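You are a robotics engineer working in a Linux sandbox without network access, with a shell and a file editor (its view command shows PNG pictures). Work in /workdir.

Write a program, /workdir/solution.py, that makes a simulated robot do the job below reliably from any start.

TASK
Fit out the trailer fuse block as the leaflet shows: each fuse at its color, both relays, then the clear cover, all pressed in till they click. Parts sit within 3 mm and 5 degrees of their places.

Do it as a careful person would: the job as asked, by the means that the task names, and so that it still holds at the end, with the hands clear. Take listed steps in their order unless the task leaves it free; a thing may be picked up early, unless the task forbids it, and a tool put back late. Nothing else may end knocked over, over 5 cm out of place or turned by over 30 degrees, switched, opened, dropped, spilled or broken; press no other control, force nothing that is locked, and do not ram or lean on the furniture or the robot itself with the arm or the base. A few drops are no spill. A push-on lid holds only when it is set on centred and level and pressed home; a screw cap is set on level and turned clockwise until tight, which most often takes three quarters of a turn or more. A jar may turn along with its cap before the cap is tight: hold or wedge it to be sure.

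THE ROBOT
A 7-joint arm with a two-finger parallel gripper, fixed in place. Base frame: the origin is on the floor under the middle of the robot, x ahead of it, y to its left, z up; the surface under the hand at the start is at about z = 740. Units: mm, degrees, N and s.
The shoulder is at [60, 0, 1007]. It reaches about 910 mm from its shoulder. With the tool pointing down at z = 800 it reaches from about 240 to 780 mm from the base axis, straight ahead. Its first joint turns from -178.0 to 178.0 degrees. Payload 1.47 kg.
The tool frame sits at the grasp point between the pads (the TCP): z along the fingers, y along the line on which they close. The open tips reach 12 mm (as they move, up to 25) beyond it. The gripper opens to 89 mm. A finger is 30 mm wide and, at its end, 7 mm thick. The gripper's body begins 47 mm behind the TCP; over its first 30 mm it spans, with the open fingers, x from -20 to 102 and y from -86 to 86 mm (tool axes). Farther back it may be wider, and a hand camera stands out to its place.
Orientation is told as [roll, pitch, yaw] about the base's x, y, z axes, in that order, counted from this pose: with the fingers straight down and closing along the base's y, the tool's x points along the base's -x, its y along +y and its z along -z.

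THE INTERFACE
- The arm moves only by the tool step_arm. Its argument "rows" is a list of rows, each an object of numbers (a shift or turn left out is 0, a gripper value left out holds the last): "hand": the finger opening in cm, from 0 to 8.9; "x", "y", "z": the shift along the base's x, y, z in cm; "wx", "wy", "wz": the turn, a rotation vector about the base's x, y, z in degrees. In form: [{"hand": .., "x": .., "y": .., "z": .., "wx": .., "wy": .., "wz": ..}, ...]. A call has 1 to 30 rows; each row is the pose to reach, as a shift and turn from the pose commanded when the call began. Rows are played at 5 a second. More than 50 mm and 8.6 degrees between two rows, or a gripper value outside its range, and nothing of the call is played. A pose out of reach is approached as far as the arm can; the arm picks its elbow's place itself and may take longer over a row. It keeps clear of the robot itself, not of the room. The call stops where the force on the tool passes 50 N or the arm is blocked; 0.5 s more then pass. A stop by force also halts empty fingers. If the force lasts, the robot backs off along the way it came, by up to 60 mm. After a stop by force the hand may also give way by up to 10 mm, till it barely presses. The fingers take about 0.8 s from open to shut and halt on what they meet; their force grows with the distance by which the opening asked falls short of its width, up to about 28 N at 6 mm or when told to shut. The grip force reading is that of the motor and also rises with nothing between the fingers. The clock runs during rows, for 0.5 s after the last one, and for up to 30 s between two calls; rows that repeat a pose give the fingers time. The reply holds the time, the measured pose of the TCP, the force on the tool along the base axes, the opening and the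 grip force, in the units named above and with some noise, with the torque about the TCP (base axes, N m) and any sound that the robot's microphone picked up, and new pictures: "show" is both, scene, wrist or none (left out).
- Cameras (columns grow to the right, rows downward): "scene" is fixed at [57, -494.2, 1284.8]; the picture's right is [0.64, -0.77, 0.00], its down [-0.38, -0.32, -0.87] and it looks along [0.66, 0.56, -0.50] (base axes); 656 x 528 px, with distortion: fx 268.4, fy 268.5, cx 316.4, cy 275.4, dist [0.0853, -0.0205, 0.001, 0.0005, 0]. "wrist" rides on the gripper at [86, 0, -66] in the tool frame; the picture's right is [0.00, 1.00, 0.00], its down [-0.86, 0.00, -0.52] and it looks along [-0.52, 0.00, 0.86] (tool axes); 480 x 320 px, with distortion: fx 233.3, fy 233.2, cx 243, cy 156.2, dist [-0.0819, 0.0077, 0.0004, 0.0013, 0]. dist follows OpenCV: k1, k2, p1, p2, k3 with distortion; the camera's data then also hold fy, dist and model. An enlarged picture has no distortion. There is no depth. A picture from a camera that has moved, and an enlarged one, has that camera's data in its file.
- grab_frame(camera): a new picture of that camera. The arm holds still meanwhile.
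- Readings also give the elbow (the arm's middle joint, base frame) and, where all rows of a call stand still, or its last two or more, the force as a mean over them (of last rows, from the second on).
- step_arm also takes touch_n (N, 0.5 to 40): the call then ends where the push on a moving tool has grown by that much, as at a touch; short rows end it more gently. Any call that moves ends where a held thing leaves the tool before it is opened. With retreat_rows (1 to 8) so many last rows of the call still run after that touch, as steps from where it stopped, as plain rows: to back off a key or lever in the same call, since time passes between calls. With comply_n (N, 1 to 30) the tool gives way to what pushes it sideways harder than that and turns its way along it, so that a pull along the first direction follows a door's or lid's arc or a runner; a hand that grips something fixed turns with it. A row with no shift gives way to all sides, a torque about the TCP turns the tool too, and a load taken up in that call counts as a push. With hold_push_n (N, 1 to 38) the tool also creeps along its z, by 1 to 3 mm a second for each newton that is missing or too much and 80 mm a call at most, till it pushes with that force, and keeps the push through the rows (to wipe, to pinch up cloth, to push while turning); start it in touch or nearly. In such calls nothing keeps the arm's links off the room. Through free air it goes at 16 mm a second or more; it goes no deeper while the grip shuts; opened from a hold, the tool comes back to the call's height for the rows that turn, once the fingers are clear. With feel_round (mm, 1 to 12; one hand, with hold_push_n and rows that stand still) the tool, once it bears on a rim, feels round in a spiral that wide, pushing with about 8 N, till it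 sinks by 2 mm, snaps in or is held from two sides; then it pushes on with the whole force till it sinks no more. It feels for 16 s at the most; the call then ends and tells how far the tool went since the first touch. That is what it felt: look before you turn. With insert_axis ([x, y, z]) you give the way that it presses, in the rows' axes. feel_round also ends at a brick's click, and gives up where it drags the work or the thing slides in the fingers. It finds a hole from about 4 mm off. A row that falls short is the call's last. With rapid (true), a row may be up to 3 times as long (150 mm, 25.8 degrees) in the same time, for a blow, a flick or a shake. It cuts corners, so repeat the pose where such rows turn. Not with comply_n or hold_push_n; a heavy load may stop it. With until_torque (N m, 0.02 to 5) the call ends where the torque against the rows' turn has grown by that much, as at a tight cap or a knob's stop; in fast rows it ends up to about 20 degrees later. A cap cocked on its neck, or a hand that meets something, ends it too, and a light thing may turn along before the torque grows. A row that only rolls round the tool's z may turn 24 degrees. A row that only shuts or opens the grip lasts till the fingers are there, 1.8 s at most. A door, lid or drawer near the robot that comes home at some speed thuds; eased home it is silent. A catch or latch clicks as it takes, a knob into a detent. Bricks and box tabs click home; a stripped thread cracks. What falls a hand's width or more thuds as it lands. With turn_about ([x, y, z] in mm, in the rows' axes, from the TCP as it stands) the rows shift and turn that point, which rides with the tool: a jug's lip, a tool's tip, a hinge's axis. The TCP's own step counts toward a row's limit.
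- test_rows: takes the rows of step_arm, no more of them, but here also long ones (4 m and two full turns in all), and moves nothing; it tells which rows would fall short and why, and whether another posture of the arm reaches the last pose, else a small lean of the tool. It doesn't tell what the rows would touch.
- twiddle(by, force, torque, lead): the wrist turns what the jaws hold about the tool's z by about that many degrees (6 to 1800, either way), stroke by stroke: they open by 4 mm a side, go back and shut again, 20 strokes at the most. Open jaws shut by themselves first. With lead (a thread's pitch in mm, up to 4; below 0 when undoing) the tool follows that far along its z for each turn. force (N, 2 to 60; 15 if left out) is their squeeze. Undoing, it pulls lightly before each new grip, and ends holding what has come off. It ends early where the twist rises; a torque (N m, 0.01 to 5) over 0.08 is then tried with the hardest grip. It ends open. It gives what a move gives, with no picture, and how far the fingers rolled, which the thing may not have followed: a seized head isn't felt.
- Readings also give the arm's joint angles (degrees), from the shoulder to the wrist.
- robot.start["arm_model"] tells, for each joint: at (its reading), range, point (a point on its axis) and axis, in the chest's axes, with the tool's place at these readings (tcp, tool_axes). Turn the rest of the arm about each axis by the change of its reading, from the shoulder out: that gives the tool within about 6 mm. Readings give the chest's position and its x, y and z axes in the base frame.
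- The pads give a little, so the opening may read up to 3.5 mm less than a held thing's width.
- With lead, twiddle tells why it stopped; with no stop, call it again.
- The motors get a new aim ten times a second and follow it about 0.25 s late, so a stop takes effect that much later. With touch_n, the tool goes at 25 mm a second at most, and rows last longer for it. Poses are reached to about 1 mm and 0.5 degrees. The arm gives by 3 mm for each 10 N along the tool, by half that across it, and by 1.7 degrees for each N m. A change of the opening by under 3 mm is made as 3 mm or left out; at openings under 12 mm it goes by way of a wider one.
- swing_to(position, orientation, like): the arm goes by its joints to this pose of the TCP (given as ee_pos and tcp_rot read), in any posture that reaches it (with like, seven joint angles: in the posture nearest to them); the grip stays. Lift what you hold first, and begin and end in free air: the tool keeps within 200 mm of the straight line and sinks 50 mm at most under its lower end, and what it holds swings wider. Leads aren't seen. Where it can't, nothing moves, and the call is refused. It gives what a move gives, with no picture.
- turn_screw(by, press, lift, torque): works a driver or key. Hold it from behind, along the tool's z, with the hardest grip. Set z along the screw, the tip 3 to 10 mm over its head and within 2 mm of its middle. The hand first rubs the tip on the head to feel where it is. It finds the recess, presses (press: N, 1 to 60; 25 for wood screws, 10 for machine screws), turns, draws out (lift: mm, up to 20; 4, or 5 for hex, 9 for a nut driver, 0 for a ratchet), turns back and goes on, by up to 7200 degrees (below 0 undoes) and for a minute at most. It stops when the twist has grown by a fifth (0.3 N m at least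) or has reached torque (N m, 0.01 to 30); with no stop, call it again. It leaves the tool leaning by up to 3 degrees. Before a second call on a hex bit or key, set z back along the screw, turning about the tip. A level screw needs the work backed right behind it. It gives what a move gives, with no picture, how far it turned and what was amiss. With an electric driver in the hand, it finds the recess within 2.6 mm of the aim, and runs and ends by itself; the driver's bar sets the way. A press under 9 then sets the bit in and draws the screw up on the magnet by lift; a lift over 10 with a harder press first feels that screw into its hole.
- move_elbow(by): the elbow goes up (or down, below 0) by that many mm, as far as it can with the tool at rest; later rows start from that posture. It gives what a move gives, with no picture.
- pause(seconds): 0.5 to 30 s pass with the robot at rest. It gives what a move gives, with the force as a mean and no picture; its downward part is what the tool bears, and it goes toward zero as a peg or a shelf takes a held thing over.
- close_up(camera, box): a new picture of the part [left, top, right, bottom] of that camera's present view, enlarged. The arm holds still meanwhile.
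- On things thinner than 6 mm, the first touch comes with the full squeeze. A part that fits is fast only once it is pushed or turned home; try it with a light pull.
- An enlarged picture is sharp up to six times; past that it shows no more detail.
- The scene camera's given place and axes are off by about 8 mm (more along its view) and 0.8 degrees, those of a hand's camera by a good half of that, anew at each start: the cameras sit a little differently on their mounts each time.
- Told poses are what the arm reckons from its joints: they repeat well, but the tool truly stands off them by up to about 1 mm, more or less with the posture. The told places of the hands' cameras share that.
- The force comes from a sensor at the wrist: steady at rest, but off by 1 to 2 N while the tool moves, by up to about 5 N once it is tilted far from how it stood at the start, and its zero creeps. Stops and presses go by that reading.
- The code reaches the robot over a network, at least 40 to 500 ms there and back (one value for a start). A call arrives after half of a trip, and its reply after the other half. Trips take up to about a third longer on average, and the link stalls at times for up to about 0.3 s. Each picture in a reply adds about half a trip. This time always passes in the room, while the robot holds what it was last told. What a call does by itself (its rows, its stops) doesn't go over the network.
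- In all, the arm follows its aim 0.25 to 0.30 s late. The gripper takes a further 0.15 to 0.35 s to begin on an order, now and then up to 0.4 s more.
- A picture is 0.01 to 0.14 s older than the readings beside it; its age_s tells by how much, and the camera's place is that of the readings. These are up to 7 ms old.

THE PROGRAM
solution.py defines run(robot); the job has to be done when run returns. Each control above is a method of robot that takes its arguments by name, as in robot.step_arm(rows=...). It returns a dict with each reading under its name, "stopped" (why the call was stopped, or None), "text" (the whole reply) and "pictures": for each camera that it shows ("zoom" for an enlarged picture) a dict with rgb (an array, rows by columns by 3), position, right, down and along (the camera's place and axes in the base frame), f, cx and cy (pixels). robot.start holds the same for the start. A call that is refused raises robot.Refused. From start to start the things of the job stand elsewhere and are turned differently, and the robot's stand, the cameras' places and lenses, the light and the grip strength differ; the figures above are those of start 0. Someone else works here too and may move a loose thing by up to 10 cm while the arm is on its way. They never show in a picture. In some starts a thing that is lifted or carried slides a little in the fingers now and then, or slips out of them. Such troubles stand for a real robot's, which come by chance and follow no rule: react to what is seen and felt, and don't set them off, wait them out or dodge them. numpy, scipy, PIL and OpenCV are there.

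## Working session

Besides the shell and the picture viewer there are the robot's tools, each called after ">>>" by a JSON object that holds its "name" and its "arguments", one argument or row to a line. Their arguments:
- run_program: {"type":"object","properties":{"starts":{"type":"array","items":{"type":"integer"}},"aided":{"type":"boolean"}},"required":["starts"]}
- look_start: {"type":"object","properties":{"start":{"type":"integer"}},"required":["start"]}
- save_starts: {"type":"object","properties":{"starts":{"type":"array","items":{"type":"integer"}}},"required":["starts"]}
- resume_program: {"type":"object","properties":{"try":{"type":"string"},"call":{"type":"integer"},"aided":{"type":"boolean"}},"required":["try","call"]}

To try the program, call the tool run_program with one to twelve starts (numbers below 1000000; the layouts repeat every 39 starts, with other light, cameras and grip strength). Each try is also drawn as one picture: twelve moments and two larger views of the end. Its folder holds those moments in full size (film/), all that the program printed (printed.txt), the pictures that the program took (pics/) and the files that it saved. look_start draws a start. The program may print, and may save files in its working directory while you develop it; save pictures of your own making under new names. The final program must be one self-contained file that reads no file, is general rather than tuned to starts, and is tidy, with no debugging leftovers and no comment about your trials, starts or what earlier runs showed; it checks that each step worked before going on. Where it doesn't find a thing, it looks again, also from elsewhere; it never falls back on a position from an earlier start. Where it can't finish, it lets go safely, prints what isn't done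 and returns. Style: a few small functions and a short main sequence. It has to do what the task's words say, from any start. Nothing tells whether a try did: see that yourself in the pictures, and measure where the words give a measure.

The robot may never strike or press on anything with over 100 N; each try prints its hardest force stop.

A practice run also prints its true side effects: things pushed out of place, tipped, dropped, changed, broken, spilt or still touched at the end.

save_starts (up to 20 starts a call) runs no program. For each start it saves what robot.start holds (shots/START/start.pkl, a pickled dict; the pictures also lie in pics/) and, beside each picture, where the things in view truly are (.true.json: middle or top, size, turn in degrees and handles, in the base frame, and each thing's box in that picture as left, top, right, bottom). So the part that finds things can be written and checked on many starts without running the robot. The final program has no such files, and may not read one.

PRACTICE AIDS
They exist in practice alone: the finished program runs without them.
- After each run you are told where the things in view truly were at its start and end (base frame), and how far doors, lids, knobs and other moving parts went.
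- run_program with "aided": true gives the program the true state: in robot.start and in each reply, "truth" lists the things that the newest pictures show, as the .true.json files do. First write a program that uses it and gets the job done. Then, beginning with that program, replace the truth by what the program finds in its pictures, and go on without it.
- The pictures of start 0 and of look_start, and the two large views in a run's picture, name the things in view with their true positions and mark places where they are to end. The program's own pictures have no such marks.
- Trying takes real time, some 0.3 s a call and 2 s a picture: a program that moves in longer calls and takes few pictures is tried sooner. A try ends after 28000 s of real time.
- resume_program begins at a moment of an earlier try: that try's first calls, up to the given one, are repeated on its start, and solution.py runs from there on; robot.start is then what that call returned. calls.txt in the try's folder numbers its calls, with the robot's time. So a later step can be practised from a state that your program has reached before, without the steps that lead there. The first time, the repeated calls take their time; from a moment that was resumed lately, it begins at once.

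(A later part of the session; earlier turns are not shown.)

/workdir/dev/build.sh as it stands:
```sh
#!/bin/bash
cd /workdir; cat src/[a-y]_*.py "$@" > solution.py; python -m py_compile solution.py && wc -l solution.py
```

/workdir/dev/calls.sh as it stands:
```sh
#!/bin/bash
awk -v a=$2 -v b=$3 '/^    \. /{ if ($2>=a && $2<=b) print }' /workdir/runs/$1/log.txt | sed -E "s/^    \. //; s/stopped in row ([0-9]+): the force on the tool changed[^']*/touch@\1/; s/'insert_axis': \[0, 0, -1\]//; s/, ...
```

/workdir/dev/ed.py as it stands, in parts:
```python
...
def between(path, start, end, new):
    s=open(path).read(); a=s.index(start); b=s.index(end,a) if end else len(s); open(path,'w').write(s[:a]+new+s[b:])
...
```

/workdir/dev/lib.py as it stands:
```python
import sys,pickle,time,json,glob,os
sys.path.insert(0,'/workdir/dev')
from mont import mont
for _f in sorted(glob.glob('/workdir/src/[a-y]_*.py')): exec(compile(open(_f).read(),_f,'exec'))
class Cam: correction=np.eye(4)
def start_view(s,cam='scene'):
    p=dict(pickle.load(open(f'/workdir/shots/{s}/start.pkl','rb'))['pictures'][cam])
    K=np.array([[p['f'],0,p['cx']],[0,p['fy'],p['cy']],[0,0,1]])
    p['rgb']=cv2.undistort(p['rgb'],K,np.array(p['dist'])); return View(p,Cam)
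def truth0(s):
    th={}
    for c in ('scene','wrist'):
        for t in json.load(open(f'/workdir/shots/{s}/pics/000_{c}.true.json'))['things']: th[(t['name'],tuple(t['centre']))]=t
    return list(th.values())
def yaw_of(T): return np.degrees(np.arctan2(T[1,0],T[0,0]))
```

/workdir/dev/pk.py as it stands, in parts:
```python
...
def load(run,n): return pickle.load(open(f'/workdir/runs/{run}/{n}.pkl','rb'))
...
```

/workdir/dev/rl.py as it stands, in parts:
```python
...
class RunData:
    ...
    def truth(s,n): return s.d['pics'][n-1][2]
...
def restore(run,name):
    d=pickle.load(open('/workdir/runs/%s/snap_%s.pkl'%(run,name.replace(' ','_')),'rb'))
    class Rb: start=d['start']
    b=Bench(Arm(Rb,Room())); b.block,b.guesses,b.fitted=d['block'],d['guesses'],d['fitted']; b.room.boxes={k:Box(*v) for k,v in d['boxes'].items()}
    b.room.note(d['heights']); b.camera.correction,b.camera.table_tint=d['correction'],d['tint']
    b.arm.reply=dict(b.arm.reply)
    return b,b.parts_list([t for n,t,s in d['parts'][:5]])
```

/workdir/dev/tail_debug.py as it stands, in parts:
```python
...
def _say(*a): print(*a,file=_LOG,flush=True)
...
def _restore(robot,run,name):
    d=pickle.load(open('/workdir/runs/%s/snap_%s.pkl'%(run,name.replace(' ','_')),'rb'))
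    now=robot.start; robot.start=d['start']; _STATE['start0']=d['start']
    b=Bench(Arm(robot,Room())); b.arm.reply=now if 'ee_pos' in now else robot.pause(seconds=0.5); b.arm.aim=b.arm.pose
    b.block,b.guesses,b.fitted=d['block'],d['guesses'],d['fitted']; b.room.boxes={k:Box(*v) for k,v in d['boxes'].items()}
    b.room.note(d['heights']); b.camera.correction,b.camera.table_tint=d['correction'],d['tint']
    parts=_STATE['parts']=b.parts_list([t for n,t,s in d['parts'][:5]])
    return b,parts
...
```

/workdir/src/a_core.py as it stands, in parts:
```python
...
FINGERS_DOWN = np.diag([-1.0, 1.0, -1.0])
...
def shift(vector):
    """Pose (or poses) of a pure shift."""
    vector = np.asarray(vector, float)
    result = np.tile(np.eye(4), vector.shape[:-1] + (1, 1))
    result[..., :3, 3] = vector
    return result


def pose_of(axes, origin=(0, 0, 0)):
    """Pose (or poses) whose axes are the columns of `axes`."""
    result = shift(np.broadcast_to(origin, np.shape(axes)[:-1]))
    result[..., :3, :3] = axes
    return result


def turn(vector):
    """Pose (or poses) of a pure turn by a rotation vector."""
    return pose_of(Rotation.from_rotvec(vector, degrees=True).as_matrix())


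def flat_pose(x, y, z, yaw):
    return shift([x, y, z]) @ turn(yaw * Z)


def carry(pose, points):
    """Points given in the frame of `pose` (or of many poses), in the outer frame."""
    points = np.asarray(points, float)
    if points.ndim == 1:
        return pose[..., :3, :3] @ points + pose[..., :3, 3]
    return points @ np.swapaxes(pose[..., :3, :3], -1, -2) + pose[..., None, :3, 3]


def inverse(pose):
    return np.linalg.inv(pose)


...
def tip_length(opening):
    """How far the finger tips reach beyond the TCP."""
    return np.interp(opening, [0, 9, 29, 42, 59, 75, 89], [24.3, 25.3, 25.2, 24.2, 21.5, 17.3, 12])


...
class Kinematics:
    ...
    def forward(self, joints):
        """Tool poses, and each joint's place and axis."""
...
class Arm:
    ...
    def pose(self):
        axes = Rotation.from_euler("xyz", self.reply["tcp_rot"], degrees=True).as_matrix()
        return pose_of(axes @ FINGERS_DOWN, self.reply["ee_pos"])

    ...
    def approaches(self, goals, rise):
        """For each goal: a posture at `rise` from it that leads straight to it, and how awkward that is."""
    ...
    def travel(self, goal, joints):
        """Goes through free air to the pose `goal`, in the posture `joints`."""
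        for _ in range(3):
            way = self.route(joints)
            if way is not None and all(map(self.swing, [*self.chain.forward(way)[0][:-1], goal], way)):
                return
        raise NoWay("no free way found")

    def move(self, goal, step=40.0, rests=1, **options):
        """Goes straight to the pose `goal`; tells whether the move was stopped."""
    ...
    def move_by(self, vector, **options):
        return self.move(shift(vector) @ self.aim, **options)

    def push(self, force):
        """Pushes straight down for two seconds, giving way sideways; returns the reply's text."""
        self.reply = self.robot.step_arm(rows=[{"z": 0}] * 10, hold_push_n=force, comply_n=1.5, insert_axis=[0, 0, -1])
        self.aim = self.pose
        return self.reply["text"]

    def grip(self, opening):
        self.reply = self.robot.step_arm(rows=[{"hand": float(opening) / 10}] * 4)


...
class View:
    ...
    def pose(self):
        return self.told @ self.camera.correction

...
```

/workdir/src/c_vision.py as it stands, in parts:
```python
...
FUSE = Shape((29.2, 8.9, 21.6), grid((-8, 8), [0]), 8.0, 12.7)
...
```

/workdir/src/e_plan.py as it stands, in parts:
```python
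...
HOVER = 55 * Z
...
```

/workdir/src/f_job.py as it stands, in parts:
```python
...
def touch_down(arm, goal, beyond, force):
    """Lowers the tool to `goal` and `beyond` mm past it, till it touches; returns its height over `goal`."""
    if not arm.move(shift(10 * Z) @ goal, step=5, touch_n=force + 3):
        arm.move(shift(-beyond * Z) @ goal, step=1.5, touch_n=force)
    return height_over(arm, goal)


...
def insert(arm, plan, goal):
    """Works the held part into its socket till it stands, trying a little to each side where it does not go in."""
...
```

```bash
cd /workdir && grep -B3 -m3 REFUSED runs/022_start7/log.txt | cut -c1-200; grep -c REFUSED runs/0{16,17,18,22}*/log.txt; cat > dev/t_ref.py <<'E'
from rl import *
import re,glob
b,parts=restore('022_start7','cover'); ch=b.arm.chain
ok=[];bad=[]
for f in glob.glob('/workdir/runs/0[12]*/log.txt'):
    last=None
    for l in open(f):
        m=re.search(r'\[(-?\d+(?:, -?\d+){6})\]',l)
        if l.startswith('    .') and m: last=eval(m.group(0)); ok.append(last)
        m=re.search(r'REFUSED swing_to (\[.*?\])',l)
        if m: bad.append((f[14:-8],last,eval(m.group(1))))
ok=np.array(ok,float)
for f,a,q in bad:
    t,p,_=ch.forward(np.array([a,q],float)); print(f,a,[int(x) for x in q],'elbow',p[0,3].round(),p[1,3].round(),'tool',t[:,:3,3].round().tolist())
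t,p,_=ch.forward(ok)
sel=ok[:,1]<-30
u=np.unique(np.c_[ok[sel][:,:4],p[sel,3].round()],axis=0)
print(len(u)); print(u[np.argsort(u[:,1])][:40].astype(int))
E
cd dev && python3 t_ref.py
```

```text
    . 50 swing  66.1 [463.1, -134.0, 886.7] [-14.5, -4.2, 110.1] F [-0.4, 0.4, 0.0] w 88.8 [-25, -7, 2, 141, 21, 40, 32] 
    . 51 step_  67.4 [462.2, -134.9, 886.9] [-14.4, -3.9, 110.2] F [-0.1, 0.1, 0.5] w 88.8 [-25, -7, 2, 141, 20, 39, 32] 
    . 53 swing  69.9 [425.1, -137.0, 957.4] [-19.5, 13.6, 142.2] F [-0.3, 0.1, 0.2] w 88.8 [-43, -27, 14, 149, 34, 46, -15] 
REFUSED swing_to [-61.0, -47.0, 27.0, 156.0, 48.0, 52.0, -62.0] it found no way there; nothing moved
REFUSED swing_to [-61.0, -48.0, 23.0, 149.0, 40.0, 61.0, -56.0] it found no way there; nothing moved
--
    . 762 swing  1387.3 [297.2, -509.3, 1073.9] [7.9, 24.0, -176.7] F [-0.6, 1.4, 0.2] w 0.0 [-73, 4, 1, 100, 24, 63, -83] 
    . 763 step_  1388.6 [297.8, -508.8, 1074.6] [7.8, 24.0, -176.7] F [-0.6, 1.1, 0.6] w 0.0 [-73, 4, 1, 100, 24, 63, -83] 
    . 765 swing  1391.0 [314.5, -335.6, 1116.4] [3.2, 27.1, -176.9] F [-0.9, 1.0, 0.2] w 0.0 [-73, -23, 7, 122, 28, 71, -76] 
REFUSED swing_to [-77.0, -51.0, 16.0, 143.0, 35.0, 79.0, -71.0] it found no way there; nothing moved
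runs/016_start1/log.txt:0
runs/016_start10/log.txt:0
runs/016_start3/log.txt:0
runs/016_start4/log.txt:0
runs/016_start5/log.txt:0
runs/016_start6/log.txt:0
runs/017_start5/log.txt:0
runs/018_start10/log.txt:0
runs/018_start3/log.txt:0
runs/018_start5/log.txt:0
runs/018_start6/log.txt:0
runs/018_start7/log.txt:0
runs/018_start8/log.txt:0
runs/022_start26/log.txt:2
runs/022_start6/log.txt:0
runs/022_start7/log.txt:14
runs/022_start8/log.txt:5
022_start8 [-44, -28, 15, 150, 34, 46, -16] [-62, -49, 26, 157, 48, 54, -64] elbow [   3.   74. 1290.] [  -9.  178. 1235.] tool [[417.0, -138.0, 954.0], [376.0, -147.0, 988.0]]
022_start8 [-58, -41, 26, 152, 42, 55, -41] [-61, -54, 30, 155, 37, 58, -57] elbow [  -3.  145. 1259.] [ -19.  196. 1216.] tool [[395.0, -129.0, 981.0], [364.0, -132.0, 997.0]]
022_start8 [-57, -43, 21, 150, 45, 61, -46] [-67, -51, 26, 149, 44, 66, -61] elbow [ -14.  147. 1255.] [   4.  191. 1228.] tool [[396.0, -120.0, 1013.0], [376.0, -138.0, 1033.0]]
022_start8 [-59, -33, 1, 162, 14, 59, -7] [-87, -38, 1, 165, 45, 57, -60] elbow [1.000e+00 9.900e+01 1.282e+03] [  54.  139. 1271.] tool [[223.0, -186.0, 875.0], [194.0, -261.0, 912.0]]
022_start8 [-44, -25, 11, 147, 14, 50, 19] [-62, -49, 26, 151, 26, 61, -22] elbow [  12.   60. 1295.] [  -9.  178. 1235.] tool [[380.0, -181.0, 944.0], [343.0, -161.0, 1004.0]]
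022_start7 [-43, -27, 14, 149, 34, 46, -15] [-61, -47, 27, 156, 48, 52, -62] elbow [   5.   69. 1292.] [  -8.  171. 1241.] tool [[422.0, -138.0, 957.0], [387.0, -146.0, 988.0]]
022_start7 [-43, -27, 14, 149, 34, 46, -15] [-61, -48, 23, 149, 40, 61, -56] elbow [   5.   69. 1292.] [ -12.  172. 1239.] tool [[422.0, -138.0, 957.0], [382.0, -142.0, 1033.0]]
022_start7 [-73, -23, 7, 122, 28, 71, -76] [-77, -51, 16, 143, 35, 79, -71] elbow [  47.   65. 1297.] [  30.  194. 1231.] tool [[316.0, -332.0, 1109.0], [301.0, -187.0, 1072.0]]
022_start7 [-87, -46, 23, 138, 44, 78, -71] [-88, -54, 21, 142, 40, 83, -76] elbow [  71.  178. 1246.] [  71.  208. 1219.] tool [[334.0, -217.0, 1086.0], [297.0, -196.0, 1077.0]]
022_start7 [-87, -46, 23, 138, 44, 78, -71] [-88, -54, 21, 142, 40, 83, -76] elbow [  71.  178. 1246.] [  71.  208. 1219.] tool [[334.0, -217.0, 1086.0], [297.0, -196.0, 1077.0]]
022_start7 [-87, -46, 23, 138, 44, 78, -71] [-88, -54, 21, 142, 40, 83, -76] elbow [  71.  178. 1246.] [  71.  208. 1219.] tool [[334.0, -217.0, 1086.0], [297.0, -196.0, 1077.0]]
022_start7 [-79, -45, 23, 133, 23, 78, -67] [-82, -50, 18, 135, 30, 87, -72] elbow [  47.  173. 1249.] [  49.  192. 1234.] tool [[307.0, -218.0, 1096.0], [285.0, -189.0, 1103.0]]
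022_start7 [-75, -37, 2, 129, 22, 76, -83] [-78, -53, 7, 141, 26, 74, -87] elbow [  27.  130. 1273.] [  24.  199. 1225.] tool [[238.0, -299.0, 1127.0], [241.0, -245.0, 1115.0]]
022_start7 [-75, -37, 2, 129, 22, 76, -83] [-87, -43, 8, 139, 38, 76, -64] elbow [  27.  130. 1273.] [  59.  162. 1257.] tool [[238.0, -299.0, 1127.0], [250.0, -276.0, 1097.0]]
022_start7 [-75, -37, 2, 129, 22, 76, -83] [-83, -38, 0, 128, 29, 87, -86] elbow [  27.  130. 1273.] [  43.  138. 1271.] tool [[238.0, -299.0, 1127.0], [212.0, -276.0, 1136.0]]
022_start7 [-75, -37, 2, 129, 22, 76, -83] [-69, -44, -1, 145, 36, 73, -83] elbow [  27.  130. 1273.] [  -0.  154. 1255.] tool [[238.0, -299.0, 1127.0], [279.0, -233.0, 1069.0]]
022_start7 [-81, -32, 7, 133, 34, 74, -96] [-83, -46, 8, 142, 41, 76, -97] elbow [  49.  110. 1283.] [  46.  174. 1248.] tool [[271.0, -301.0, 1082.0], [274.0, -250.0, 1094.0]]
022_start7 [-79, -28, -5, 139, 42, 85, -82] [-83, -43, 2, 147, 45, 84, -82] elbow [  38.   89. 1291.] [  42.  160. 1257.] tool [[250.0, -264.0, 1046.0], [264.0, -220.0, 1058.0]]
022_start7 [-81, -60, 24, 146, 30, 82, -51] [-70, -47, 19, 141, 22, 82, -35] elbow [  45.  230. 1195.] [  14.  175. 1243.] tool [[278.0, -168.0, 1050.0], [288.0, -167.0, 1045.0]]
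022_start26 [3, -25, -9, 173, 56, 27, -76] [22, -26, -13, 175, 66, 9, -63] elbow [ -16.  -12. 1295.] [ -12.  -42. 1293.] tool [[347.0, 23.0, 818.0], [362.0, 39.0, 823.0]]
022_start26 [-32, -21, 9, 138, 11, 54, -15] [-58, -49, 22, 153, 23, 59, -19] elbow [  16.   37. 1299.] [ -24.  171. 1236.] tool [[437.0, -134.0, 981.0], [335.0, -165.0, 1000.0]]
345
[[  69  -65  -17  150  -13 -234 1177]
 [ -85  -64   21  149   58  242 1180]
 [ -86  -62   15  149   57  235 1190]
 [ -81  -60   24  146   45  230 1195]
 [  63  -54  -10  148  -26 -188 1221]
 [  64  -54  -10  147  -22 -190 1221]
 [  63  -54  -10  147  -26 -188 1221]
 [  59  -52  -15  151  -31 -178 1228]
 [  56  -51  -15  151  -38 -170 1231]
 [  56  -51  -15  150  -38 -170 1231]
 [  60  -51  -18  142  -24 -178 1230]
 [  59  -51  -15  151  -29 -175 1231]
 [  58  -50  -14  139  -31 -170 1235]
 [  56  -50  -15  150  -36 -167 1234]
 [ -88  -49   22  138   73  189 1236]
 [  64  -48  -16  144   -8 -172 1241]
 [  64  -48  -17  144   -7 -172 1241]
 [ -82  -47   19  138   52  181 1243]
 [  68  -47  -16  150    6 -172 1244]
 [ -87  -46   23  138   71  178 1246]
 [  68  -46  -16  148    8 -169 1247]
 [ -79  -45   23  133   47  173 1249]
 [ -79  -45   24  133   48  174 1248]
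 [  54  -44  -18  150  -25 -145 1253]
 [ -91  -44   10  153   72  166 1254]
 [  54  -44  -19  150  -25 -146 1253]
 [ -64  -44   34  145   11  167 1248]
 [ -85  -43   20  132   64  164 1255]
 [  43  -43  -28  153  -44 -131 1253]
 [  44  -43  -28  153  -42 -133 1253]
 [ -57  -43   21  150  -14  147 1255]
 [ -91  -43   23  128   83  164 1255]
 [ -52  -43   20  159  -27  140 1255]
 [ -83  -43   25  119   62  166 1254]
 [ -82  -43   26  126   60  167 1254]
 [ -60  -43    4  148  -18  141 1257]
 [ -74  -43   24  128   35  164 1254]
 [ -52  -43   21  159  -26  141 1255]
 [ -85  -42   20  132   64  160 1258]
 [  44  -42  -28  153  -39 -130 1256]]
```

```bash
cd /workdir && for r in 018_start5 018_start10 022_start6 022_start7 022_start8 022_start26; do echo $r; grep -E '^touch_down.* 3 3 ->|^press_home|heard' runs/$r/log.txt | sed -E 's/^touch_down.*-> ([-0-9.]+).*/\1/; s/^press_home (.*) (->|!!).*/<\1>|/; s/.*hold_push_n.: ([0-9.]+).*heard: ([a-z ,]*).*/\2@\1/; s/^    \..*heard: ([a-z ,]*).*/\1/' | tr '\n' ' ' | tr '|' '\n'; done
```

```text
018_start5
3.80 snap@22 -0.70 <green fuse>
 4.20 snap@28 -0.90 <blue fuse>
 4.00 snap@28 -0.70 <yellow fuse>
 3.90 snap@28 -0.50 <red fuse>
 4.10 snap@28 -0.70 <orange fuse>
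 4.80 snap@34 -0.80 <relay 1>
 4.70 snap@34 -0.30 <relay 2>
 0.40 snap@22 -0.70 <cover>
 018_start10
4.30 snap@22 -0.20 <green fuse>
 4.30 snap@28 0.00 <blue fuse>
 4.80 snap@28 0.00 <yellow fuse>
 5.00 snap@34 -0.50 <red fuse>
 4.50 snap@28 -0.40 <orange fuse>
 4.80 snap@34 0.00 <relay 1>
 5.00 snap@38 -0.10 <relay 2>
 0.80 snap@22 -0.30 <cover>
 022_start6
4.20 snap@22 -0.50 <green fuse>
 snap@16 -0.30 -0.50 <blue fuse>
 4.40 snap@22 -0.60 <yellow fuse>
 snap@16 0.70 -0.70 <red fuse>
 3.50 snap@22 -0.50 <orange fuse>
 4.30 snap@28 -0.70 <relay 1>
 4.60 snap@34 -0.70 <relay 2>
 022_start7
7.20 snap@34 1.80 <green fuse>
 7.20 snap@34 2.30 <blue fuse>
 6.70 snap@28 2.20 <yellow fuse>
 6.60 snap@28 2.20 <red fuse>
 6.80 snap@28 2.30 <orange fuse>
 7.70 snap@38 2.20 <relay 1>
 7.60 snap@34 2.30 <relay 2>
 snap@16 2.20 2.00 press_home !! it did not click home 022_start8
4.30 snap@28 -0.20 <green fuse>
 4.00 snap@16 0.10 <blue fuse>
 4.00 snap@22 -0.10 <yellow fuse>
 4.60 snap@28 -0.20 <red fuse>
 4.30 snap@28 -0.40 <orange fuse>
 4.90 snap@34 -0.50 <relay 1>
 4.80 snap@34 -0.10 <relay 2>
 0.80 snap@28 -0.30 <cover>
 022_start26
2.60 snap@16 0.20 <green fuse>
 3.60 snap@16 -0.10 <blue fuse>
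 3.70 snap@16 0.10 <yellow fuse>
 4.20 snap@22 -0.10 <red fuse>
 4.20 snap@28 -0.10 <orange fuse>
 5.20 snap@38 -0.40 <relay 1>
 5.20 snap@38 -0.30 <relay 2>
 0.90 snap@22 -0.10 <cover>
 
```

```bash
cd /workdir && cat > dev/t_x.py <<'E'
from rl import *
r=RunData('018_start3')
last=None
for n in range(19,len(r.d['pics'])+1):
    th=r.truth(n); th=th['things'] if isinstance(th,dict) else th
    s=[(t['name'][:6],t['centre'],t['tilt'],t['yaw']) for t in th if t['name'] in('blue fuse','fuse holder')]
    if s!=last and len(s)==2: print(n,s); last=s
E
cd dev; python3 t_x.py; cd ..; dev/calls.sh 018_start3 119 149 | cut -c1-150; tail -8 runs/019_start3/log.txt | cut -c1-220;  tail -22 runs/020_start3/log.txt | cut -c1-220
```

```text
19 [('blue f', [645.0, 114.0, 765.0], 0, 85.0), ('fuse h', [606.0, 133.0, 750.0], 0, -95.0)]
24 [('blue f', [457.0, -81.0, 761.0], 24, 84.0), ('fuse h', [415.0, -61.0, 750.0], 0, -97.0)]
29 [('blue f', [434.0, 164.0, 760.0], 41, 125.0), ('fuse h', [387.0, 151.0, 751.0], 2, -56.0)]
34 [('blue f', [368.0, -440.0, 759.0], 48, 145.0), ('fuse h', [328.0, -469.0, 752.0], 3, -36.0)]
39 [('blue f', [467.0, 159.0, 759.0], 55, 105.0), ('fuse h', [418.0, 162.0, 752.0], 4, -75.0)]
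44 [('blue f', [361.0, -281.0, 758.0], 60, 45.0), ('fuse h', [338.0, -236.0, 752.0], 4, -135.0)]
49 [('blue f', [363.0, -79.0, 757.0], 63, 85.0), ('fuse h', [317.0, -59.0, 752.0], 4, -95.0)]
54 [('blue f', [426.0, -175.0, 757.0], 66, 145.0), ('fuse h', [386.0, -206.0, 752.0], 4, -35.0)]
59 [('blue f', [437.0, -137.0, 767.0], 80, -38.0), ('fuse h', [478.0, -106.0, 777.0], 14, 142.0)]
64 [('blue f', [362.0, -226.0, 756.0], 71, 62.0), ('fuse h', [324.0, -189.0, 752.0], 4, -118.0)]
69 [('blue f', [432.0, -194.0, 765.0], 85, -41.0), ('fuse h', [475.0, -165.0, 776.0], 14, 139.0)]
119 {touch_n: 6} 167.7 [644.0,114.0,798.6] [0.1,-1.9,175.1] F [0.0,-0.2,0.0] w 20.7  
120 {touch_n: 3} 169.8 [644.3,114.2,788.7] [0.1,-1.9,175.1] F [0.2,0.0,0.0] w 20.7  
121  171.8 [644.4,114.3,788.8] [0.1,-1.9,175.0] F [0.2,-0.2,-0.1] w 9.4  
122 {touch_n: 30} 174.8 [644.3,113.9,844.2] [-0.1,-2.0,175.1] F [0.0,-0.1,-1.9] w 9.0  
123 swing  176.3 [628.5,59.1,871.5] [5.6,-4.1,-169.6] F [0.2,-0.2,-1.8] w 9.0  
124 swing  177.3 [601.7,8.9,899.7] [1.7,-7.0,-165.0] F [0.2,0.3,-1.7] w 9.0  
125 swing  178.3 [583.2,-30.5,903.2] [-2.9,-6.2,-169.7] F [0.3,0.1,-1.9] w 9.0  
126 swing  179.3 [579.7,-71.6,869.3] [0.1,-1.9,180.0] F [0.3,-0.1,-2.1] w 9.0  
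127  180.3 [579.6,-71.5,869.2] [0.1,-2.0,-180.0] F [0.2,0.0,-1.9] w 9.0  
128 {touch_n: 7} 181.9 [579.8,-71.6,852.3] [0.1,-2.0,180.0] F [0.2,-0.2,-1.7] w 9.0  [touch@5]
129  182.9 [580.0,-71.6,857.0] [0.1,-2.0,-180.0] F [0.1,-0.4,-2.0] w 9.0  
130  183.9 [583.0,-71.7,857.3] [0.1,-2.0,-180.0] F [-0.1,-0.3,-1.9] w 9.0  
131 {touch_n: 7} 185.0 [583.2,-71.8,853.2] [0.1,-2.0,-180.0] F [-0.7,-0.4,0.1] w 9.0  [touch@3]
132  186.0 [582.9,-71.8,858.2] [0.1,-2.0,-180.0] F [0.1,-0.1,-1.9] w 9.0  
133  187.0 [577.1,-72.1,858.4] [0.1,-2.0,180.0] F [0.1,-0.1,-1.8] w 9.0  
134 {touch_n: 7} 188.2 [577.0,-71.5,852.5] [0.1,-2.0,-180.0] F [-0.2,-0.2,-1.6] w 9.0  [touch@3]
135  189.2 [577.0,-71.7,857.5] [0.1,-2.0,-180.0] F [0.1,0.0,-1.7] w 9.4  
136  190.2 [586.2,-71.3,857.0] [0.1,-2.0,-180.0] F [-0.3,-0.3,-2.0] w 9.0  
137 {touch_n: 7} 191.4 [586.0,-71.6,854.8] [0.0,-2.1,-179.9] F [-0.6,-0.3,-1.1] w 9.4  [touch@3]
138  192.4 [585.9,-71.7,860.4] [0.0,-2.0,-179.9] F [-0.1,0.0,-2.0] w 9.0  
139  193.4 [574.2,-72.0,861.0] [0.0,-2.0,-179.9] F [0.1,0.0,-1.9] w 9.0  
140 {touch_n: 7} 194.9 [574.0,-71.6,852.2] [-0.1,-2.1,-179.8] F [-0.9,0.2,0.2] w 9.4  [touch@5]
141  195.9 [573.9,-71.8,857.2] [0.0,-2.0,-179.9] F [0.2,0.0,-2.0] w 9.0  
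142  197.3 [573.9,-71.8,857.2] [0.0,-2.0,-179.9] F [0.1,0.0,-1.9] w 9.0  
143  198.5 [574.2,-71.6,870.2] [0.0,-2.0,-179.9] F [0.2,-0.1,-1.9] w 9.0  
144 swing  199.9 [523.2,-73.5,881.0] [3.2,-4.3,-176.0] F [0.0,-0.2,-1.8] w 9.0  
145 swing  201.0 [473.2,-58.8,883.1] [12.3,-3.3,-166.6] F [0.3,-0.1,-1.9] w 9.0  
146 swing  202.0 [444.9,-49.7,866.4] [11.9,-0.7,-165.8] F [0.4,-0.4,-2.0] w 9.0  
147 swing  203.1 [449.6,-80.0,835.4] [0.0,-1.9,174.9] F [0.0,0.0,-2.2] w 9.0  
148 {touch_n: 6} 204.9 [450.0,-79.9,815.2] [-0.1,-2.2,175.1] F [0.0,0.1,-1.7] w 9.0  [touch@6]
149  206.7 [449.8,-79.5,815.4] [0.0,-2.1,175.1] F [0.0,0.0,-0.3] w 18.7  
   truth [('blue fuse', [667.0, 114.0, 765.0], 2, 87.0), ('fuse holder', [627.0, 131.0, 750.0], 0, -93.0)]
    . 14 step_  177.7 [611.4, 116.3, 828.8] [3.7, -0.4, -95.0] F [0.0, -0.2, 0.0] w 45.6 [10, 25, 2, 109, -4, 43, -70] 
   truth [('blue fuse', [667.0, 114.0, 765.0], 2, 87.0), ('purple fuse', [627.0, 149.0, 765.0], 0, -93.0), ('fuse holder', [627.0, 131.0, 750.0], 0, -93.0)]
    . 15 swing  179.3 [599.5, 131.4, 871.6] [18.3, 9.1, -108.0] F [0.2, -0.1, -0.3] w 45.6 [20, 12, -6, 126, -3, 21, -54] 
    . 16 swing  180.7 [589.6, 119.5, 871.5] [4.1, 22.8, -150.6] F [-0.1, 0.0, -0.4] w 45.6 [13, 10, 0, 131, 9, 16, -24] 
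    . 17 swing  181.9 [585.2, 110.9, 862.6] [-11.3, 16.8, 177.0] F [0.0, -0.4, 0.0] w 45.6 [5, 11, 6, 129, 16, 22, -2] 
    . 18 swing  183.0 [579.4, 102.1, 883.3] [0.0, 16.2, -169.1] F [0.1, 0.1, -0.1] w 45.6 [9, 8, 2, 128, -1, 28, 1] 
    . 19 step_  184.0 [579.5, 102.2, 883.3] [-0.1, 16.2, -169.2] F [-0.1, 0.0, -0.2] w 45.6 [9, 8, 2, 128, -1, 28, 1] 
    . 1 step_  155.2 [563.7, 16.9, 917.5] [-29.2, 23.4, 178.4] F [0.1, -0.1, -0.5] w 0.0 [-9, 2, 1, 131, 53, 40, -52] 
    . 2 swing  156.5 [577.8, 39.2, 908.3] [-21.0, 23.9, -160.1] F [-0.1, -0.3, 0.0] w 0.0 [-7, 7, 3, 124, 43, 45, -59] 
    . 3 swing  157.5 [588.6, 42.8, 910.0] [-14.7, 21.2, -148.2] F [0.0, 0.0, -0.2] w 0.0 [-6, 10, 3, 118, 33, 48, -59] 
    . 4 swing  158.4 [595.3, 42.2, 908.8] [-8.8, 17.5, -141.1] F [0.2, -0.2, -0.3] w 0.0 [-4, 12, 2, 116, 24, 48, -57] 
    . 5 swing  159.5 [606.2, 62.9, 887.7] [-0.7, 10.5, -124.1] F [0.0, 0.2, -0.2] w 0.0 [5, 16, -1, 112, 12, 47, -60] 
    . 6 swing  160.5 [613.9, 116.8, 838.9] [3.9, -0.2, -95.1] F [-0.1, -0.4, 0.3] w 0.0 [11, 24, 2, 108, -3, 44, -71] 
    . 7 step_ {'touch_n': 6} 163.1 [613.9, 116.6, 793.9] [4.0, -0.1, -95.1] F [0.3, -0.2, 0.2] w 0.0 [11, 29, 2, 109, -3, 38, -70] 
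    . 8 step_ {'touch_n': 3} 165.5 [613.8, 116.5, 784.4] [4.0, -0.1, -95.1] F [0.1, -0.2, 0.6] w 0.0 [11, 30, 2, 109, -4, 37, -70] ['stopped in row 9: the force on the tool changed by as much as was asked; the commanded 
touch_down P([614.0, 116.6, 784.2] r[130, 120, 4]) 3 3 -> 0.16 [pic 0 call 8 cpu 0.0]
    . 9 step_ {'hold_push_n': 25, 'insert_axis': [0, 0, -1]} 170.0 [619.5, 117.8, 782.0] [5.5, 0.0, -95.0] F [-6.0, -1.0, 24.5] w 25.0 [11, 31, 2, 109, -4, 35, -70] 
   truth [('blue fuse', [654.0, 115.0, 764.0], 3, 86.0), ('fuse holder', [615.0, 133.0, 750.0], 0, -94.0)]
    . 10 step_ {'hold_push_n': 25, 'insert_axis': [0, 0, -1]} 170.8 [621.9, 118.1, 783.3] [5.8, 0.0, -95.0] F [-1.6, -0.2, 2.5] w 14.4 [11, 31, 2, 109, -4, 35, -69] ['stopped in row 1: the held thing left the tool; the c
   truth [('blue fuse', [655.0, 115.0, 764.0], 3, 86.0), ('fuse holder', [615.0, 133.0, 750.0], 0, -94.0)]
    . 11 step_ {'hold_push_n': 25, 'insert_axis': [0, 0, -1]} 174.9 [627.4, 119.2, 770.8] [7.3, 0.0, -94.9] F [-7.7, -1.5, 23.3] w 46.8 [11, 32, 1, 109, -5, 32, -69] 
   truth [('blue fuse', [665.0, 115.0, 763.0], 9, 84.0), ('fuse holder', [625.0, 135.0, 750.0], 0, -96.0)]
    . 12 step_  175.9 [622.7, 117.8, 809.2] [5.7, -0.1, -95.0] F [0.3, -0.2, -0.1] w 41.7 [10, 28, 2, 108, -4, 38, -70] ['stopped in row 3: the held thing left the tool; the commanded pose is now the measured one']
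   truth [('blue fuse', [661.0, 113.0, 763.0], 9, 82.0), ('purple fuse', [624.0, 151.0, 765.0], 0, -98.0), ('fuse holder', [622.0, 134.0, 750.0], 0, -98.0)]
    . 13 swing  177.5 [601.1, 134.1, 858.7] [12.9, 6.8, -110.5] F [-0.4, -0.1, 0.0] w 42.1 [21, 16, -7, 121, 0, 29, -54] 
    . 14 swing  178.7 [585.1, 141.9, 854.9] [-1.7, 19.6, -151.3] F [-0.1, -0.1, -0.3] w 42.1 [20, 13, -5, 127, 20, 22, -32] 
    . 15 swing  180.0 [580.7, 132.5, 848.9] [-13.8, 15.9, 178.9] F [0.1, 0.0, 0.0] w 42.1 [8, 13, 5, 128, 24, 22, -8] 
    . 16 swing  181.2 [579.2, 101.8, 883.7] [0.1, 16.4, -169.0] F [0.1, 0.1, -0.3] w 42.1 [13, 8, -2, 128, 0, 28, 0] 
    . 17 step_  182.2 [579.2, 102.0, 883.3] [0.0, 16.3, -169.1] F [0.1, 0.0, 0.0] w 42.1 [13, 8, -2, 128, 0, 28, 0] 
```

```bash
cd /workdir
cat > dev/exp2.py <<'E'

def _tr(robot,b,*names):
    r=robot._r.grab_frame(camera='scene'); th=r.get('truth'); th=th['things'] if isinstance(th,dict) else th
    _say('   truth',[(t['name'],t['centre'],t['tilt'],t['yaw']) for t in th or [] if any(n in t['name'] for n in names)])
def _stroke(robot,b,pivot,inward,tilt,alpha,end,depth):
    arm=b.arm; hinge=np.cross(Z,inward)
    about=lambda a: shift(pivot)@turn(a*hinge)@shift(-pivot)
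    fuse=about(tilt)@pose_of(np.transpose([inward,hinge,Z]),pivot-14.6*inward+10.8*Z)
    local=turn(-alpha*Y)@turn(90*Z)@pose_of(FINGERS_DOWN)
    pts=carry(inverse(local),FUSE.corners); pts=pts[pts[:,2]<12]
    lo,hi=pts[:,1].min(),pts[:,1].max(); width=hi-lo
    tool=fuse@local@shift([0,(lo+hi)/2,depth-tip_length(width)])
    tools=np.array([tool,tool@turn(180*Z)])
    q,c=arm.approaches(tools,HOVER); c2=arm.approaches(about(end-tilt)@tools,HOVER)[1]; _say('costs',c,c2,width)
    k=(c+c2).argmin(); goal=tools[k]
    arm.travel(shift(HOVER)@goal,q[k]); arm.grip(width+14); arm.move(shift(HOVER)@goal)
    touch_down(arm,goal,0,3); arm.grip(0); _tr(robot,b,'blue','fuse holder')
    for a in np.array_split(np.linspace(0,end-tilt,25)[1:],4):
        a=a-a[0]+(end-tilt)/24
        rows=[dict(zip(('wx','wy','wz'),(x*hinge).tolist())) for x in np.r_[0*a[:4],a,a[-1]]]
        arm.reply=robot.step_arm(rows=rows,hold_push_n=20,insert_axis=[0,0,-1],turn_about=(pivot-arm.pose[:3,3]).tolist())
        _tr(robot,b,'blue','fuse holder')
    arm.push(1.5); arm.grip(width+12); arm.move_by(HOVER); _tr(robot,b,'blue','fuse holder','purple')
def _experiment(robot):
    b,parts=_restore(robot,'018_start3','blue fuse'); arm=b.arm
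    P=flat_pose(643.6,114,771.5,-5); inward=-P[:3,0]
    pivot=P[:3,3]+14.6*inward-11.3*Z
    _stroke(robot,b,pivot,inward,0,0,45,3)
    _stroke(robot,b,pivot,inward,43,68,90,6)
E
dev/build.sh dev/tail_debug.py dev/exp2.py; python3 - <<'E'
import json,glob
for s in (23,):
  for f in glob.glob(f'/workdir/shots/{s}/pics/*.true.json'):
    d=json.load(open(f)); th=d['things'] if isinstance(d,dict) else d
    print([(t['name'],t['centre'],t['yaw']) for t in th if 'holder' in t['name'] or 'leaf' in t['name'] or 'purple' in t['name']])
E
```

```text
1379 solution.py
[('relay holder', [555.0, -280.0, 750.0], -90.0)]
[('relay holder', [555.0, -280.0, 750.0], -90.0)]
```

>>> {"name": "resume_program", "arguments": {
  "try": "018_start3",
  "call": 113,
  "aided": true
}}

```text
start 3: the program ran to its end; ended at 219 s after 45 calls; force stops 0; side effects: none; picture: runs/023_start3/film.png
truly, at the start (base frame, mm): red fuse middle [500.0, 321.0, 744.0], turned 176.0 degrees; yellow fuse middle [716.0, 263.0, 744.0], turned -79.0 degrees; green fuse middle [425.0, 64.0, 744.0], turned 134.0 degrees; orange fuse middle [514.0, 88.0, 744.0], turned 130.0 degrees; blue fuse middle [645.0, 114.0, 765.0], turned 85.0 degrees; relay middle [435.0, -220.0, 752.0], turned 130.0 degrees; relay middle [387.0, -365.0, 752.0], turned -26.0 degrees; fuse block cover middle [655.0, -448.0, 765.0], turned -83.0 degrees; purple fuse middle [608.0, 150.0, 765.0], turned -95.0 degrees; fuse holder middle [606.0, 133.0, 750.0], turned -95.0 degrees
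truly, at the end (base frame, mm): red fuse middle [500.0, 321.0, 744.0], turned 176.0 degrees; yellow fuse middle [716.0, 263.0, 744.0], turned -79.0 degrees; green fuse middle [581.0, -48.0, 786.0], turned 90.0 degrees; orange fuse middle [514.0, 88.0, 744.0], turned 130.0 degrees; blue fuse middle [632.0, 116.0, 772.0], turned 86.0 degrees; relay middle [435.0, -220.0, 752.0], turned 130.0 degrees; relay middle [387.0, -365.0, 752.0], turned -26.0 degrees; fuse block cover middle [655.0, -448.0, 765.0], turned -83.0 degrees; purple fuse middle [602.0, 151.0, 765.0], turned -95.0 degrees; fuse holder middle [600.0, 133.0, 750.0], turned -94.0 degrees; leaflet middle [838.0, -23.0, 873.0], turned -108.0 degrees
```

```bash
cd /workdir && grep -v swing runs/023_start3/log.txt | sed -E "s/, 'insert_axis.*\]\} /} /; s/\[-?[0-9]+(, -?[0-9]+){6}\]//" | cut -c1-200
```

```text
costs [4.03364696 8.78951307] [ 7.17988851 10.05175033] 29.200000000000003
    . 3 step_  158.7 [643.1, 114.2, 848.0] [-0.1, -0.1, -94.8] F [-0.1, -0.4, -0.4] w 43.7  
    . 4 step_  159.7 [643.1, 114.2, 848.0] [-0.1, -0.1, -94.8] F [0.1, -0.1, -0.2] w 43.7  
    . 5 step_ {'touch_n': 6} 162.2 [643.5, 114.1, 802.6] [-0.1, -0.2, -94.8] F [0.2, 0.1, -0.1] w 43.7  
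    . 6 step_ {'touch_n': 3} 164.4 [643.7, 114.1, 793.2] [-0.1, -0.1, -94.8] F [0.2, -0.1, -0.1] w 43.7  
touch_down P([643.6, 114.0, 793.2] r[133, 122, 0]) 0 3 -> 0.02 [pic 0 call 6 cpu 0.0]
    . 7 step_  166.4 [643.8, 114.1, 793.5] [-0.1, -0.1, -94.8] F [0.0, 0.1, 0.3] w 28.9  
   truth [('blue fuse', [644.0, 114.0, 765.0], 0, 85.0), ('fuse holder', [605.0, 133.0, 750.0], 0, -95.0)]
    . 8 step_ {'hold_push_n': 20} 169.3 [640.4, 115.1, 791.4] [11.6, 0.2, -95.0] F [-3.9, -1.7, 18.2] w 30.4  
   truth [('blue fuse', [645.0, 115.0, 765.0], 5, 85.0), ('fuse holder', [607.0, 133.0, 750.0], 0, -95.0)]
    . 9 step_ {'hold_push_n': 20} 172.2 [635.8, 115.8, 790.8] [22.7, 0.2, -95.3] F [-0.8, -1.2, 19.2] w 32.0  
   truth [('blue fuse', [644.0, 115.0, 767.0], 10, 85.0), ('fuse holder', [607.0, 133.0, 750.0], 0, -95.0)]
    . 10 step_ {'hold_push_n': 20} 175.1 [629.9, 116.1, 791.9] [33.9, 0.2, -95.2] F [1.6, -1.9, 19.7] w 32.4  
   truth [('blue fuse', [643.0, 115.0, 769.0], 18, 85.0), ('fuse holder', [607.0, 133.0, 750.0], 0, -95.0)]
    . 11 step_ {'hold_push_n': 20} 178.0 [623.6, 117.0, 792.5] [44.7, 0.2, -95.1] F [3.4, -0.4, 18.2] w 32.8  
   truth [('blue fuse', [642.0, 115.0, 770.0], 25, 85.0), ('fuse holder', [607.0, 133.0, 750.0], 0, -95.0)]
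    . 12 step_ {'hold_push_n': 1.5, 'comply_n': 1.5} 180.7 [620.1, 116.3, 793.5] [44.1, -0.1, -94.8] F [0.8, 1.2, 2.8] w 32.0  
    . 13 step_  182.5 [620.2, 115.8, 792.8] [43.8, -0.4, -94.9] F [0.9, -0.9, 1.9] w 41.0  
    . 14 step_  183.7 [619.4, 116.0, 847.3] [43.8, -0.4, -94.9] F [-0.1, -0.3, -0.3] w 41.0  
   truth [('blue fuse', [642.0, 114.0, 771.0], 27, 85.0), ('purple fuse', [610.0, 149.0, 765.0], 0, -95.0), ('fuse holder', [608.0, 132.0, 750.0], 0, -95.0)]
costs [ 8.91082612 11.94991027] [ 5.48513627 11.5191429 ] 41.76694159650407
    . 22 step_  194.2 [645.1, 114.3, 847.7] [-25.2, 0.0, -94.9] F [0.0, -0.1, 0.0] w 55.8  
    . 23 step_  195.2 [645.1, 114.3, 847.7] [-25.2, 0.0, -94.9] F [0.1, -0.2, 0.2] w 55.8  
    . 24 step_ {'touch_n': 6} 197.7 [645.3, 114.0, 802.1] [-25.2, 0.0, -94.9] F [-0.1, -0.1, 0.0] w 55.8  
    . 25 step_ {'touch_n': 3} 199.9 [645.0, 113.8, 792.1] [-25.2, 0.0, -94.9] F [0.1, -0.2, -0.1] w 55.8  
touch_down P([644.9, 113.9, 792.3] r[-118, -108, 24]) 0 3 -> -0.18 [pic 0 call 25 cpu 0.0]
    . 26 step_  201.9 [647.1, 113.9, 798.2] [-25.0, 0.1, -94.9] F [1.6, -0.3, 8.1] w 28.9  
   truth [('blue fuse', [637.0, 114.0, 771.0], 27, 85.0), ('fuse holder', [603.0, 133.0, 750.0], 0, -95.0)]
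    . 27 step_ {'hold_push_n': 20} 204.8 [641.8, 114.4, 803.0] [-12.7, 0.1, -94.9] F [-2.6, -2.2, 23.6] w 26.1  
   truth [('blue fuse', [637.0, 115.0, 771.0], 28, 85.0), ('fuse holder', [603.0, 133.0, 750.0], 0, -95.0)]
    . 28 step_ {'hold_push_n': 20} 207.7 [635.2, 115.1, 806.6] [-0.4, 0.4, -95.1] F [1.6, -2.4, 21.1] w 22.2  
   truth [('blue fuse', [637.0, 115.0, 771.0], 28, 85.0), ('fuse holder', [603.0, 133.0, 750.0], 0, -95.0)]
    . 29 step_ {'hold_push_n': 20} 210.6 [627.6, 115.5, 808.5] [11.6, 0.3, -95.3] F [3.3, -2.3, 20.7] w 19.5  
   truth [('blue fuse', [636.0, 115.0, 771.0], 31, 85.0), ('fuse holder', [603.0, 133.0, 750.0], 0, -95.0)]
    . 30 step_ {'hold_push_n': 20} 213.5 [618.6, 117.0, 810.0] [23.7, 0.6, -95.5] F [5.6, -2.3, 21.2] w 15.6  
   truth [('blue fuse', [633.0, 116.0, 772.0], 37, 85.0), ('fuse holder', [601.0, 134.0, 750.0], 0, -95.0)]
    . 31 step_ {'hold_push_n': 1.5, 'comply_n': 1.5} 215.2 [616.3, 116.5, 815.1] [22.9, 0.5, -95.3] F [-0.3, -0.5, 0.8] w 0.0  ['stopped in row 5: the held thing left the tool; the commanded pose is n
    . 32 step_  217.5 [616.1, 116.8, 814.9] [22.9, 0.5, -95.3] F [-0.1, -0.2, 0.1] w 53.0  
    . 33 step_  218.7 [616.0, 117.2, 870.5] [22.9, 0.3, -95.2] F [0.2, -0.3, -0.2] w 53.0  
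   truth [('blue fuse', [632.0, 116.0, 772.0], 38, 86.0), ('purple fuse', [602.0, 151.0, 765.0], 0, -95.0), ('fuse holder', [600.0, 133.0, 750.0], 0, -94.0)]
```

```bash
cd /workdir && python3 - <<'E'
import sys; sys.path.insert(0,'dev'); from ed import *
p='/workdir/dev/exp2.py'
sub(p,"""    arm.travel(shift(HOVER)@goal,q[k]); arm.grip(width+14); arm.move(shift(HOVER)@goal)
    touch_down(arm,goal,0,3);""","""    arm.travel(shift(HOVER)@goal,q[k]); arm.grip(width+14); arm.move(goal@shift(-35*Z))
    arm.move(goal,step=3,touch_n=5);""")
sub(p,'hold_push_n=20','hold_push_n=15')
between(p,'    pivot=P[:3,3]+14.6',None,'''    pivot=np.array([631,114.6,760.3])
    _stroke(robot,b,pivot,inward,27,60,90,11)
''')
E
dev/build.sh dev/tail_debug.py dev/exp2.py; sed -n '112,135p' runs/023_start3/calls.txt | cut -c1-100
```

```text
1378 solution.py
112 153.7 s step_arm
113 153.7 s close_up
114 155.1 s swing_to
115 156.5 s swing_to
116 158.7 s step_arm
117 159.7 s step_arm
118 162.2 s step_arm
119 164.4 s step_arm
120 166.4 s step_arm
121 166.5 s grab_frame
122 169.3 s step_arm
123 169.4 s grab_frame
124 172.2 s step_arm
125 172.3 s grab_frame
126 175.1 s step_arm
127 175.2 s grab_frame
128 178.0 s step_arm
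129 178.0 s grab_frame
130 180.7 s step_arm
131 182.5 s step_arm
132 183.7 s step_arm
133 183.7 s grab_frame
134 185.1 s swing_to
135 186.2 s swing_to
```

>>> {"name": "resume_program", "arguments": {
  "try": "023_start3",
  "call": 133,
  "aided": true
}}

```text
start 3: the program crashed; ended at 191 s after 7 calls; force stops 0; side effects: none; picture: runs/024_start3/film.png
truly, at the start (base frame, mm): red fuse middle [500.0, 321.0, 744.0], turned 176.0 degrees; yellow fuse middle [716.0, 263.0, 744.0], turned -79.0 degrees; green fuse middle [425.0, 64.0, 744.0], turned 134.0 degrees; orange fuse middle [514.0, 88.0, 744.0], turned 130.0 degrees; blue fuse middle [645.0, 114.0, 765.0], turned 85.0 degrees; relay middle [435.0, -220.0, 752.0], turned 130.0 degrees; relay middle [387.0, -365.0, 752.0], turned -26.0 degrees; fuse block cover middle [655.0, -448.0, 765.0], turned -83.0 degrees; purple fuse middle [608.0, 150.0, 765.0], turned -95.0 degrees; fuse holder middle [606.0, 133.0, 750.0], turned -95.0 degrees
truly, at the end (base frame, mm): red fuse middle [500.0, 321.0, 744.0], turned 176.0 degrees; green fuse middle [581.0, -48.0, 786.0], turned 90.0 degrees; orange fuse middle [514.0, 88.0, 744.0], turned 130.0 degrees; blue fuse middle [643.0, 115.0, 770.0], turned 86.0 degrees; relay middle [435.0, -220.0, 752.0], turned 130.0 degrees; relay middle [387.0, -365.0, 752.0], turned -26.0 degrees; fuse block cover middle [655.0, -448.0, 765.0], turned -83.0 degrees; purple fuse middle [609.0, 151.0, 765.0], turned -94.0 degrees; fuse holder middle [608.0, 133.0, 750.0], turned -94.0 degrees; leaflet middle [838.0, -23.0, 873.0], turned -108.0 degrees
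Traceback (most recent call last):
  File "solution.py", line 1341, in run
    try: globals().get('_experiment',_run)(_Robot(robot))
         ~~~~~~~~~~~~~~~~~~~~~~~~~~~~~~~~~^^^^^^^^^^^^^^^
  File "solution.py", line 1378, in _experiment
    _stroke(robot,b,pivot,inward,27,60,90,11)
    ~~~~~~~^^^^^^^^^^^^^^^^^^^^^^^^^^^^^^^^^^
  File "solution.py", line 1366, in _stroke
    arm.travel(shift(HOVER)@goal,q[k]); arm.grip(width+14); arm.move(goal@shift(-35*Z))
    ~~~~~~~~~~^^^^^^^^^^^^^^^^^^^^^^^^
  File "solution.py", line 312, in travel
    raise NoWay("no free way found")
<run_path>.NoWay: no free way found
```

```bash
cd /workdir && cat > dev/ex.sh <<'E'
#!/bin/bash
grep -v swing /workdir/runs/$1/log.txt | sed -E "s/, 'insert_axis.*\]\} /} /; s/\[-?[0-9]+(, -?[0-9]+){6}\]//; s/\.0([],)])/\1/g; s/, /,/g; s/'//g; s/^ *\. //; s/step_ //" | cut -c1-${W:-150}
E
chmod +x dev/ex.sh; dev/ex.sh 024_start3
```

```text
costs [inf inf] [10.97425386 20.75875549] 43.004671349806245
```

```bash
cd /workdir && sed -i 's/27,60,90,11/27,54,90,10/' dev/exp2.py && dev/build.sh dev/tail_debug.py dev/exp2.py
```

```text
1378 solution.py
```

>>> {"name": "resume_program", "arguments": {
  "try": "023_start3",
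  "call": 133,
  "aided": true
}}

```text
start 3: the program ran to its end; ended at 221 s after 24 calls; force stops 0; side effects: none; picture: runs/025_start3/film.png
truly, at the start (base frame, mm): red fuse middle [500.0, 321.0, 744.0], turned 176.0 degrees; yellow fuse middle [716.0, 263.0, 744.0], turned -79.0 degrees; green fuse middle [425.0, 64.0, 744.0], turned 134.0 degrees; orange fuse middle [514.0, 88.0, 744.0], turned 130.0 degrees; blue fuse middle [645.0, 114.0, 765.0], turned 85.0 degrees; relay middle [435.0, -220.0, 752.0], turned 130.0 degrees; relay middle [387.0, -365.0, 752.0], turned -26.0 degrees; fuse block cover middle [655.0, -448.0, 765.0], turned -83.0 degrees; purple fuse middle [608.0, 150.0, 765.0], turned -95.0 degrees; fuse holder middle [606.0, 133.0, 750.0], turned -95.0 degrees
truly, at the end (base frame, mm): red fuse middle [500.0, 321.0, 744.0], turned 176.0 degrees; yellow fuse middle [716.0, 263.0, 744.0], turned -79.0 degrees; green fuse middle [581.0, -48.0, 786.0], turned 90.0 degrees; orange fuse middle [514.0, 88.0, 744.0], turned 130.0 degrees; blue fuse middle [638.0, 116.0, 772.0], turned 88.0 degrees; relay middle [435.0, -220.0, 752.0], turned 130.0 degrees; relay middle [387.0, -365.0, 752.0], turned -26.0 degrees; fuse block cover middle [655.0, -448.0, 765.0], turned -83.0 degrees; purple fuse middle [606.0, 150.0, 765.0], turned -92.0 degrees; fuse holder middle [605.0, 133.0, 750.0], turned -92.0 degrees; leaflet middle [838.0, -23.0, 873.0], turned -108.0 degrees
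```

```bash
cd /workdir && dev/ex.sh 025_start3
```

```text
costs [inf inf] [11.77852917 14.14099903] 43.38437061804048
8  194.2 [649.1,112.7,841.9] [-27.1,-0.1,-95.2] F [0.1,-0.2,0] w 56.9  
9  195.0 [653.9,112.6,834.4] [-26.8,0,-95.2] F [-0.1,0.1,-0.5] w 56.9  [out of reach,approached as far as the arm can: row 1 (row 1: the arm is stretc
10 {touch_n: 5} 199.0 [648.9,112.8,786.9] [-26.9,0,-94.6] F [0.1,-0.1,0.3] w 56.9  
11  200.8 [648.9,112.9,787] [-26.9,0,-94.7] F [0.3,-0.4,0.1] w 42.5  
   truth [(blue fuse,[642,115,770],25,86),(fuse holder,[607,133,750],0,-94)]
12 {hold_push_n: 15} 204.2 [643.9,113.6,782.4] [-11,0.2,-94.8] F [-0.3,-0.1,10.3] w 40.2  
   truth [(blue fuse,[643,115,770],23,86),(fuse holder,[608,133,750],0,-94)]
13 {hold_push_n: 15} 207.7 [639.3,114.4,786.2] [4.9,0.1,-94.9] F [-0.8,-0.5,16.8] w 34.3  
   truth [(blue fuse,[643,116,770],25,86),(fuse holder,[608,133,750],0,-94)]
14 {hold_push_n: 15} 210.6 [633.5,115,790.2] [21.1,0.2,-95.1] F [2.1,-1.7,15.7] w 31.2  
   truth [(blue fuse,[642,116,771],28,86),(fuse holder,[608,133,750],0,-94)]
15 {hold_push_n: 15} 214.0 [625.1,115.7,792.4] [36,0.1,-95] F [6.5,-0.6,14.2] w 29.2  
   truth [(blue fuse,[639,116,773],35,86),(fuse holder,[608,133,751],1,-94)]
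16 {hold_push_n: 1.5,comply_n: 1.5} 216.7 [621.2,115,791.6] [34.9,0.1,-94.9] F [-0.2,-1,1.7] w 29.2  
17  219.2 [621.9,115.4,792.3] [34.8,0,-94.9] F [-0.1,-0.9,2] w 55.4  
18  220.4 [621.3,115.2,846.3] [34.8,0.1,-94.9] F [0,-0.1,-0.4] w 55.0  
   truth [(blue fuse,[638,116,772],34,88),(purple fuse,[606,150,765],0,-92),(fuse holder,[605,133,750],0,-92)]
```

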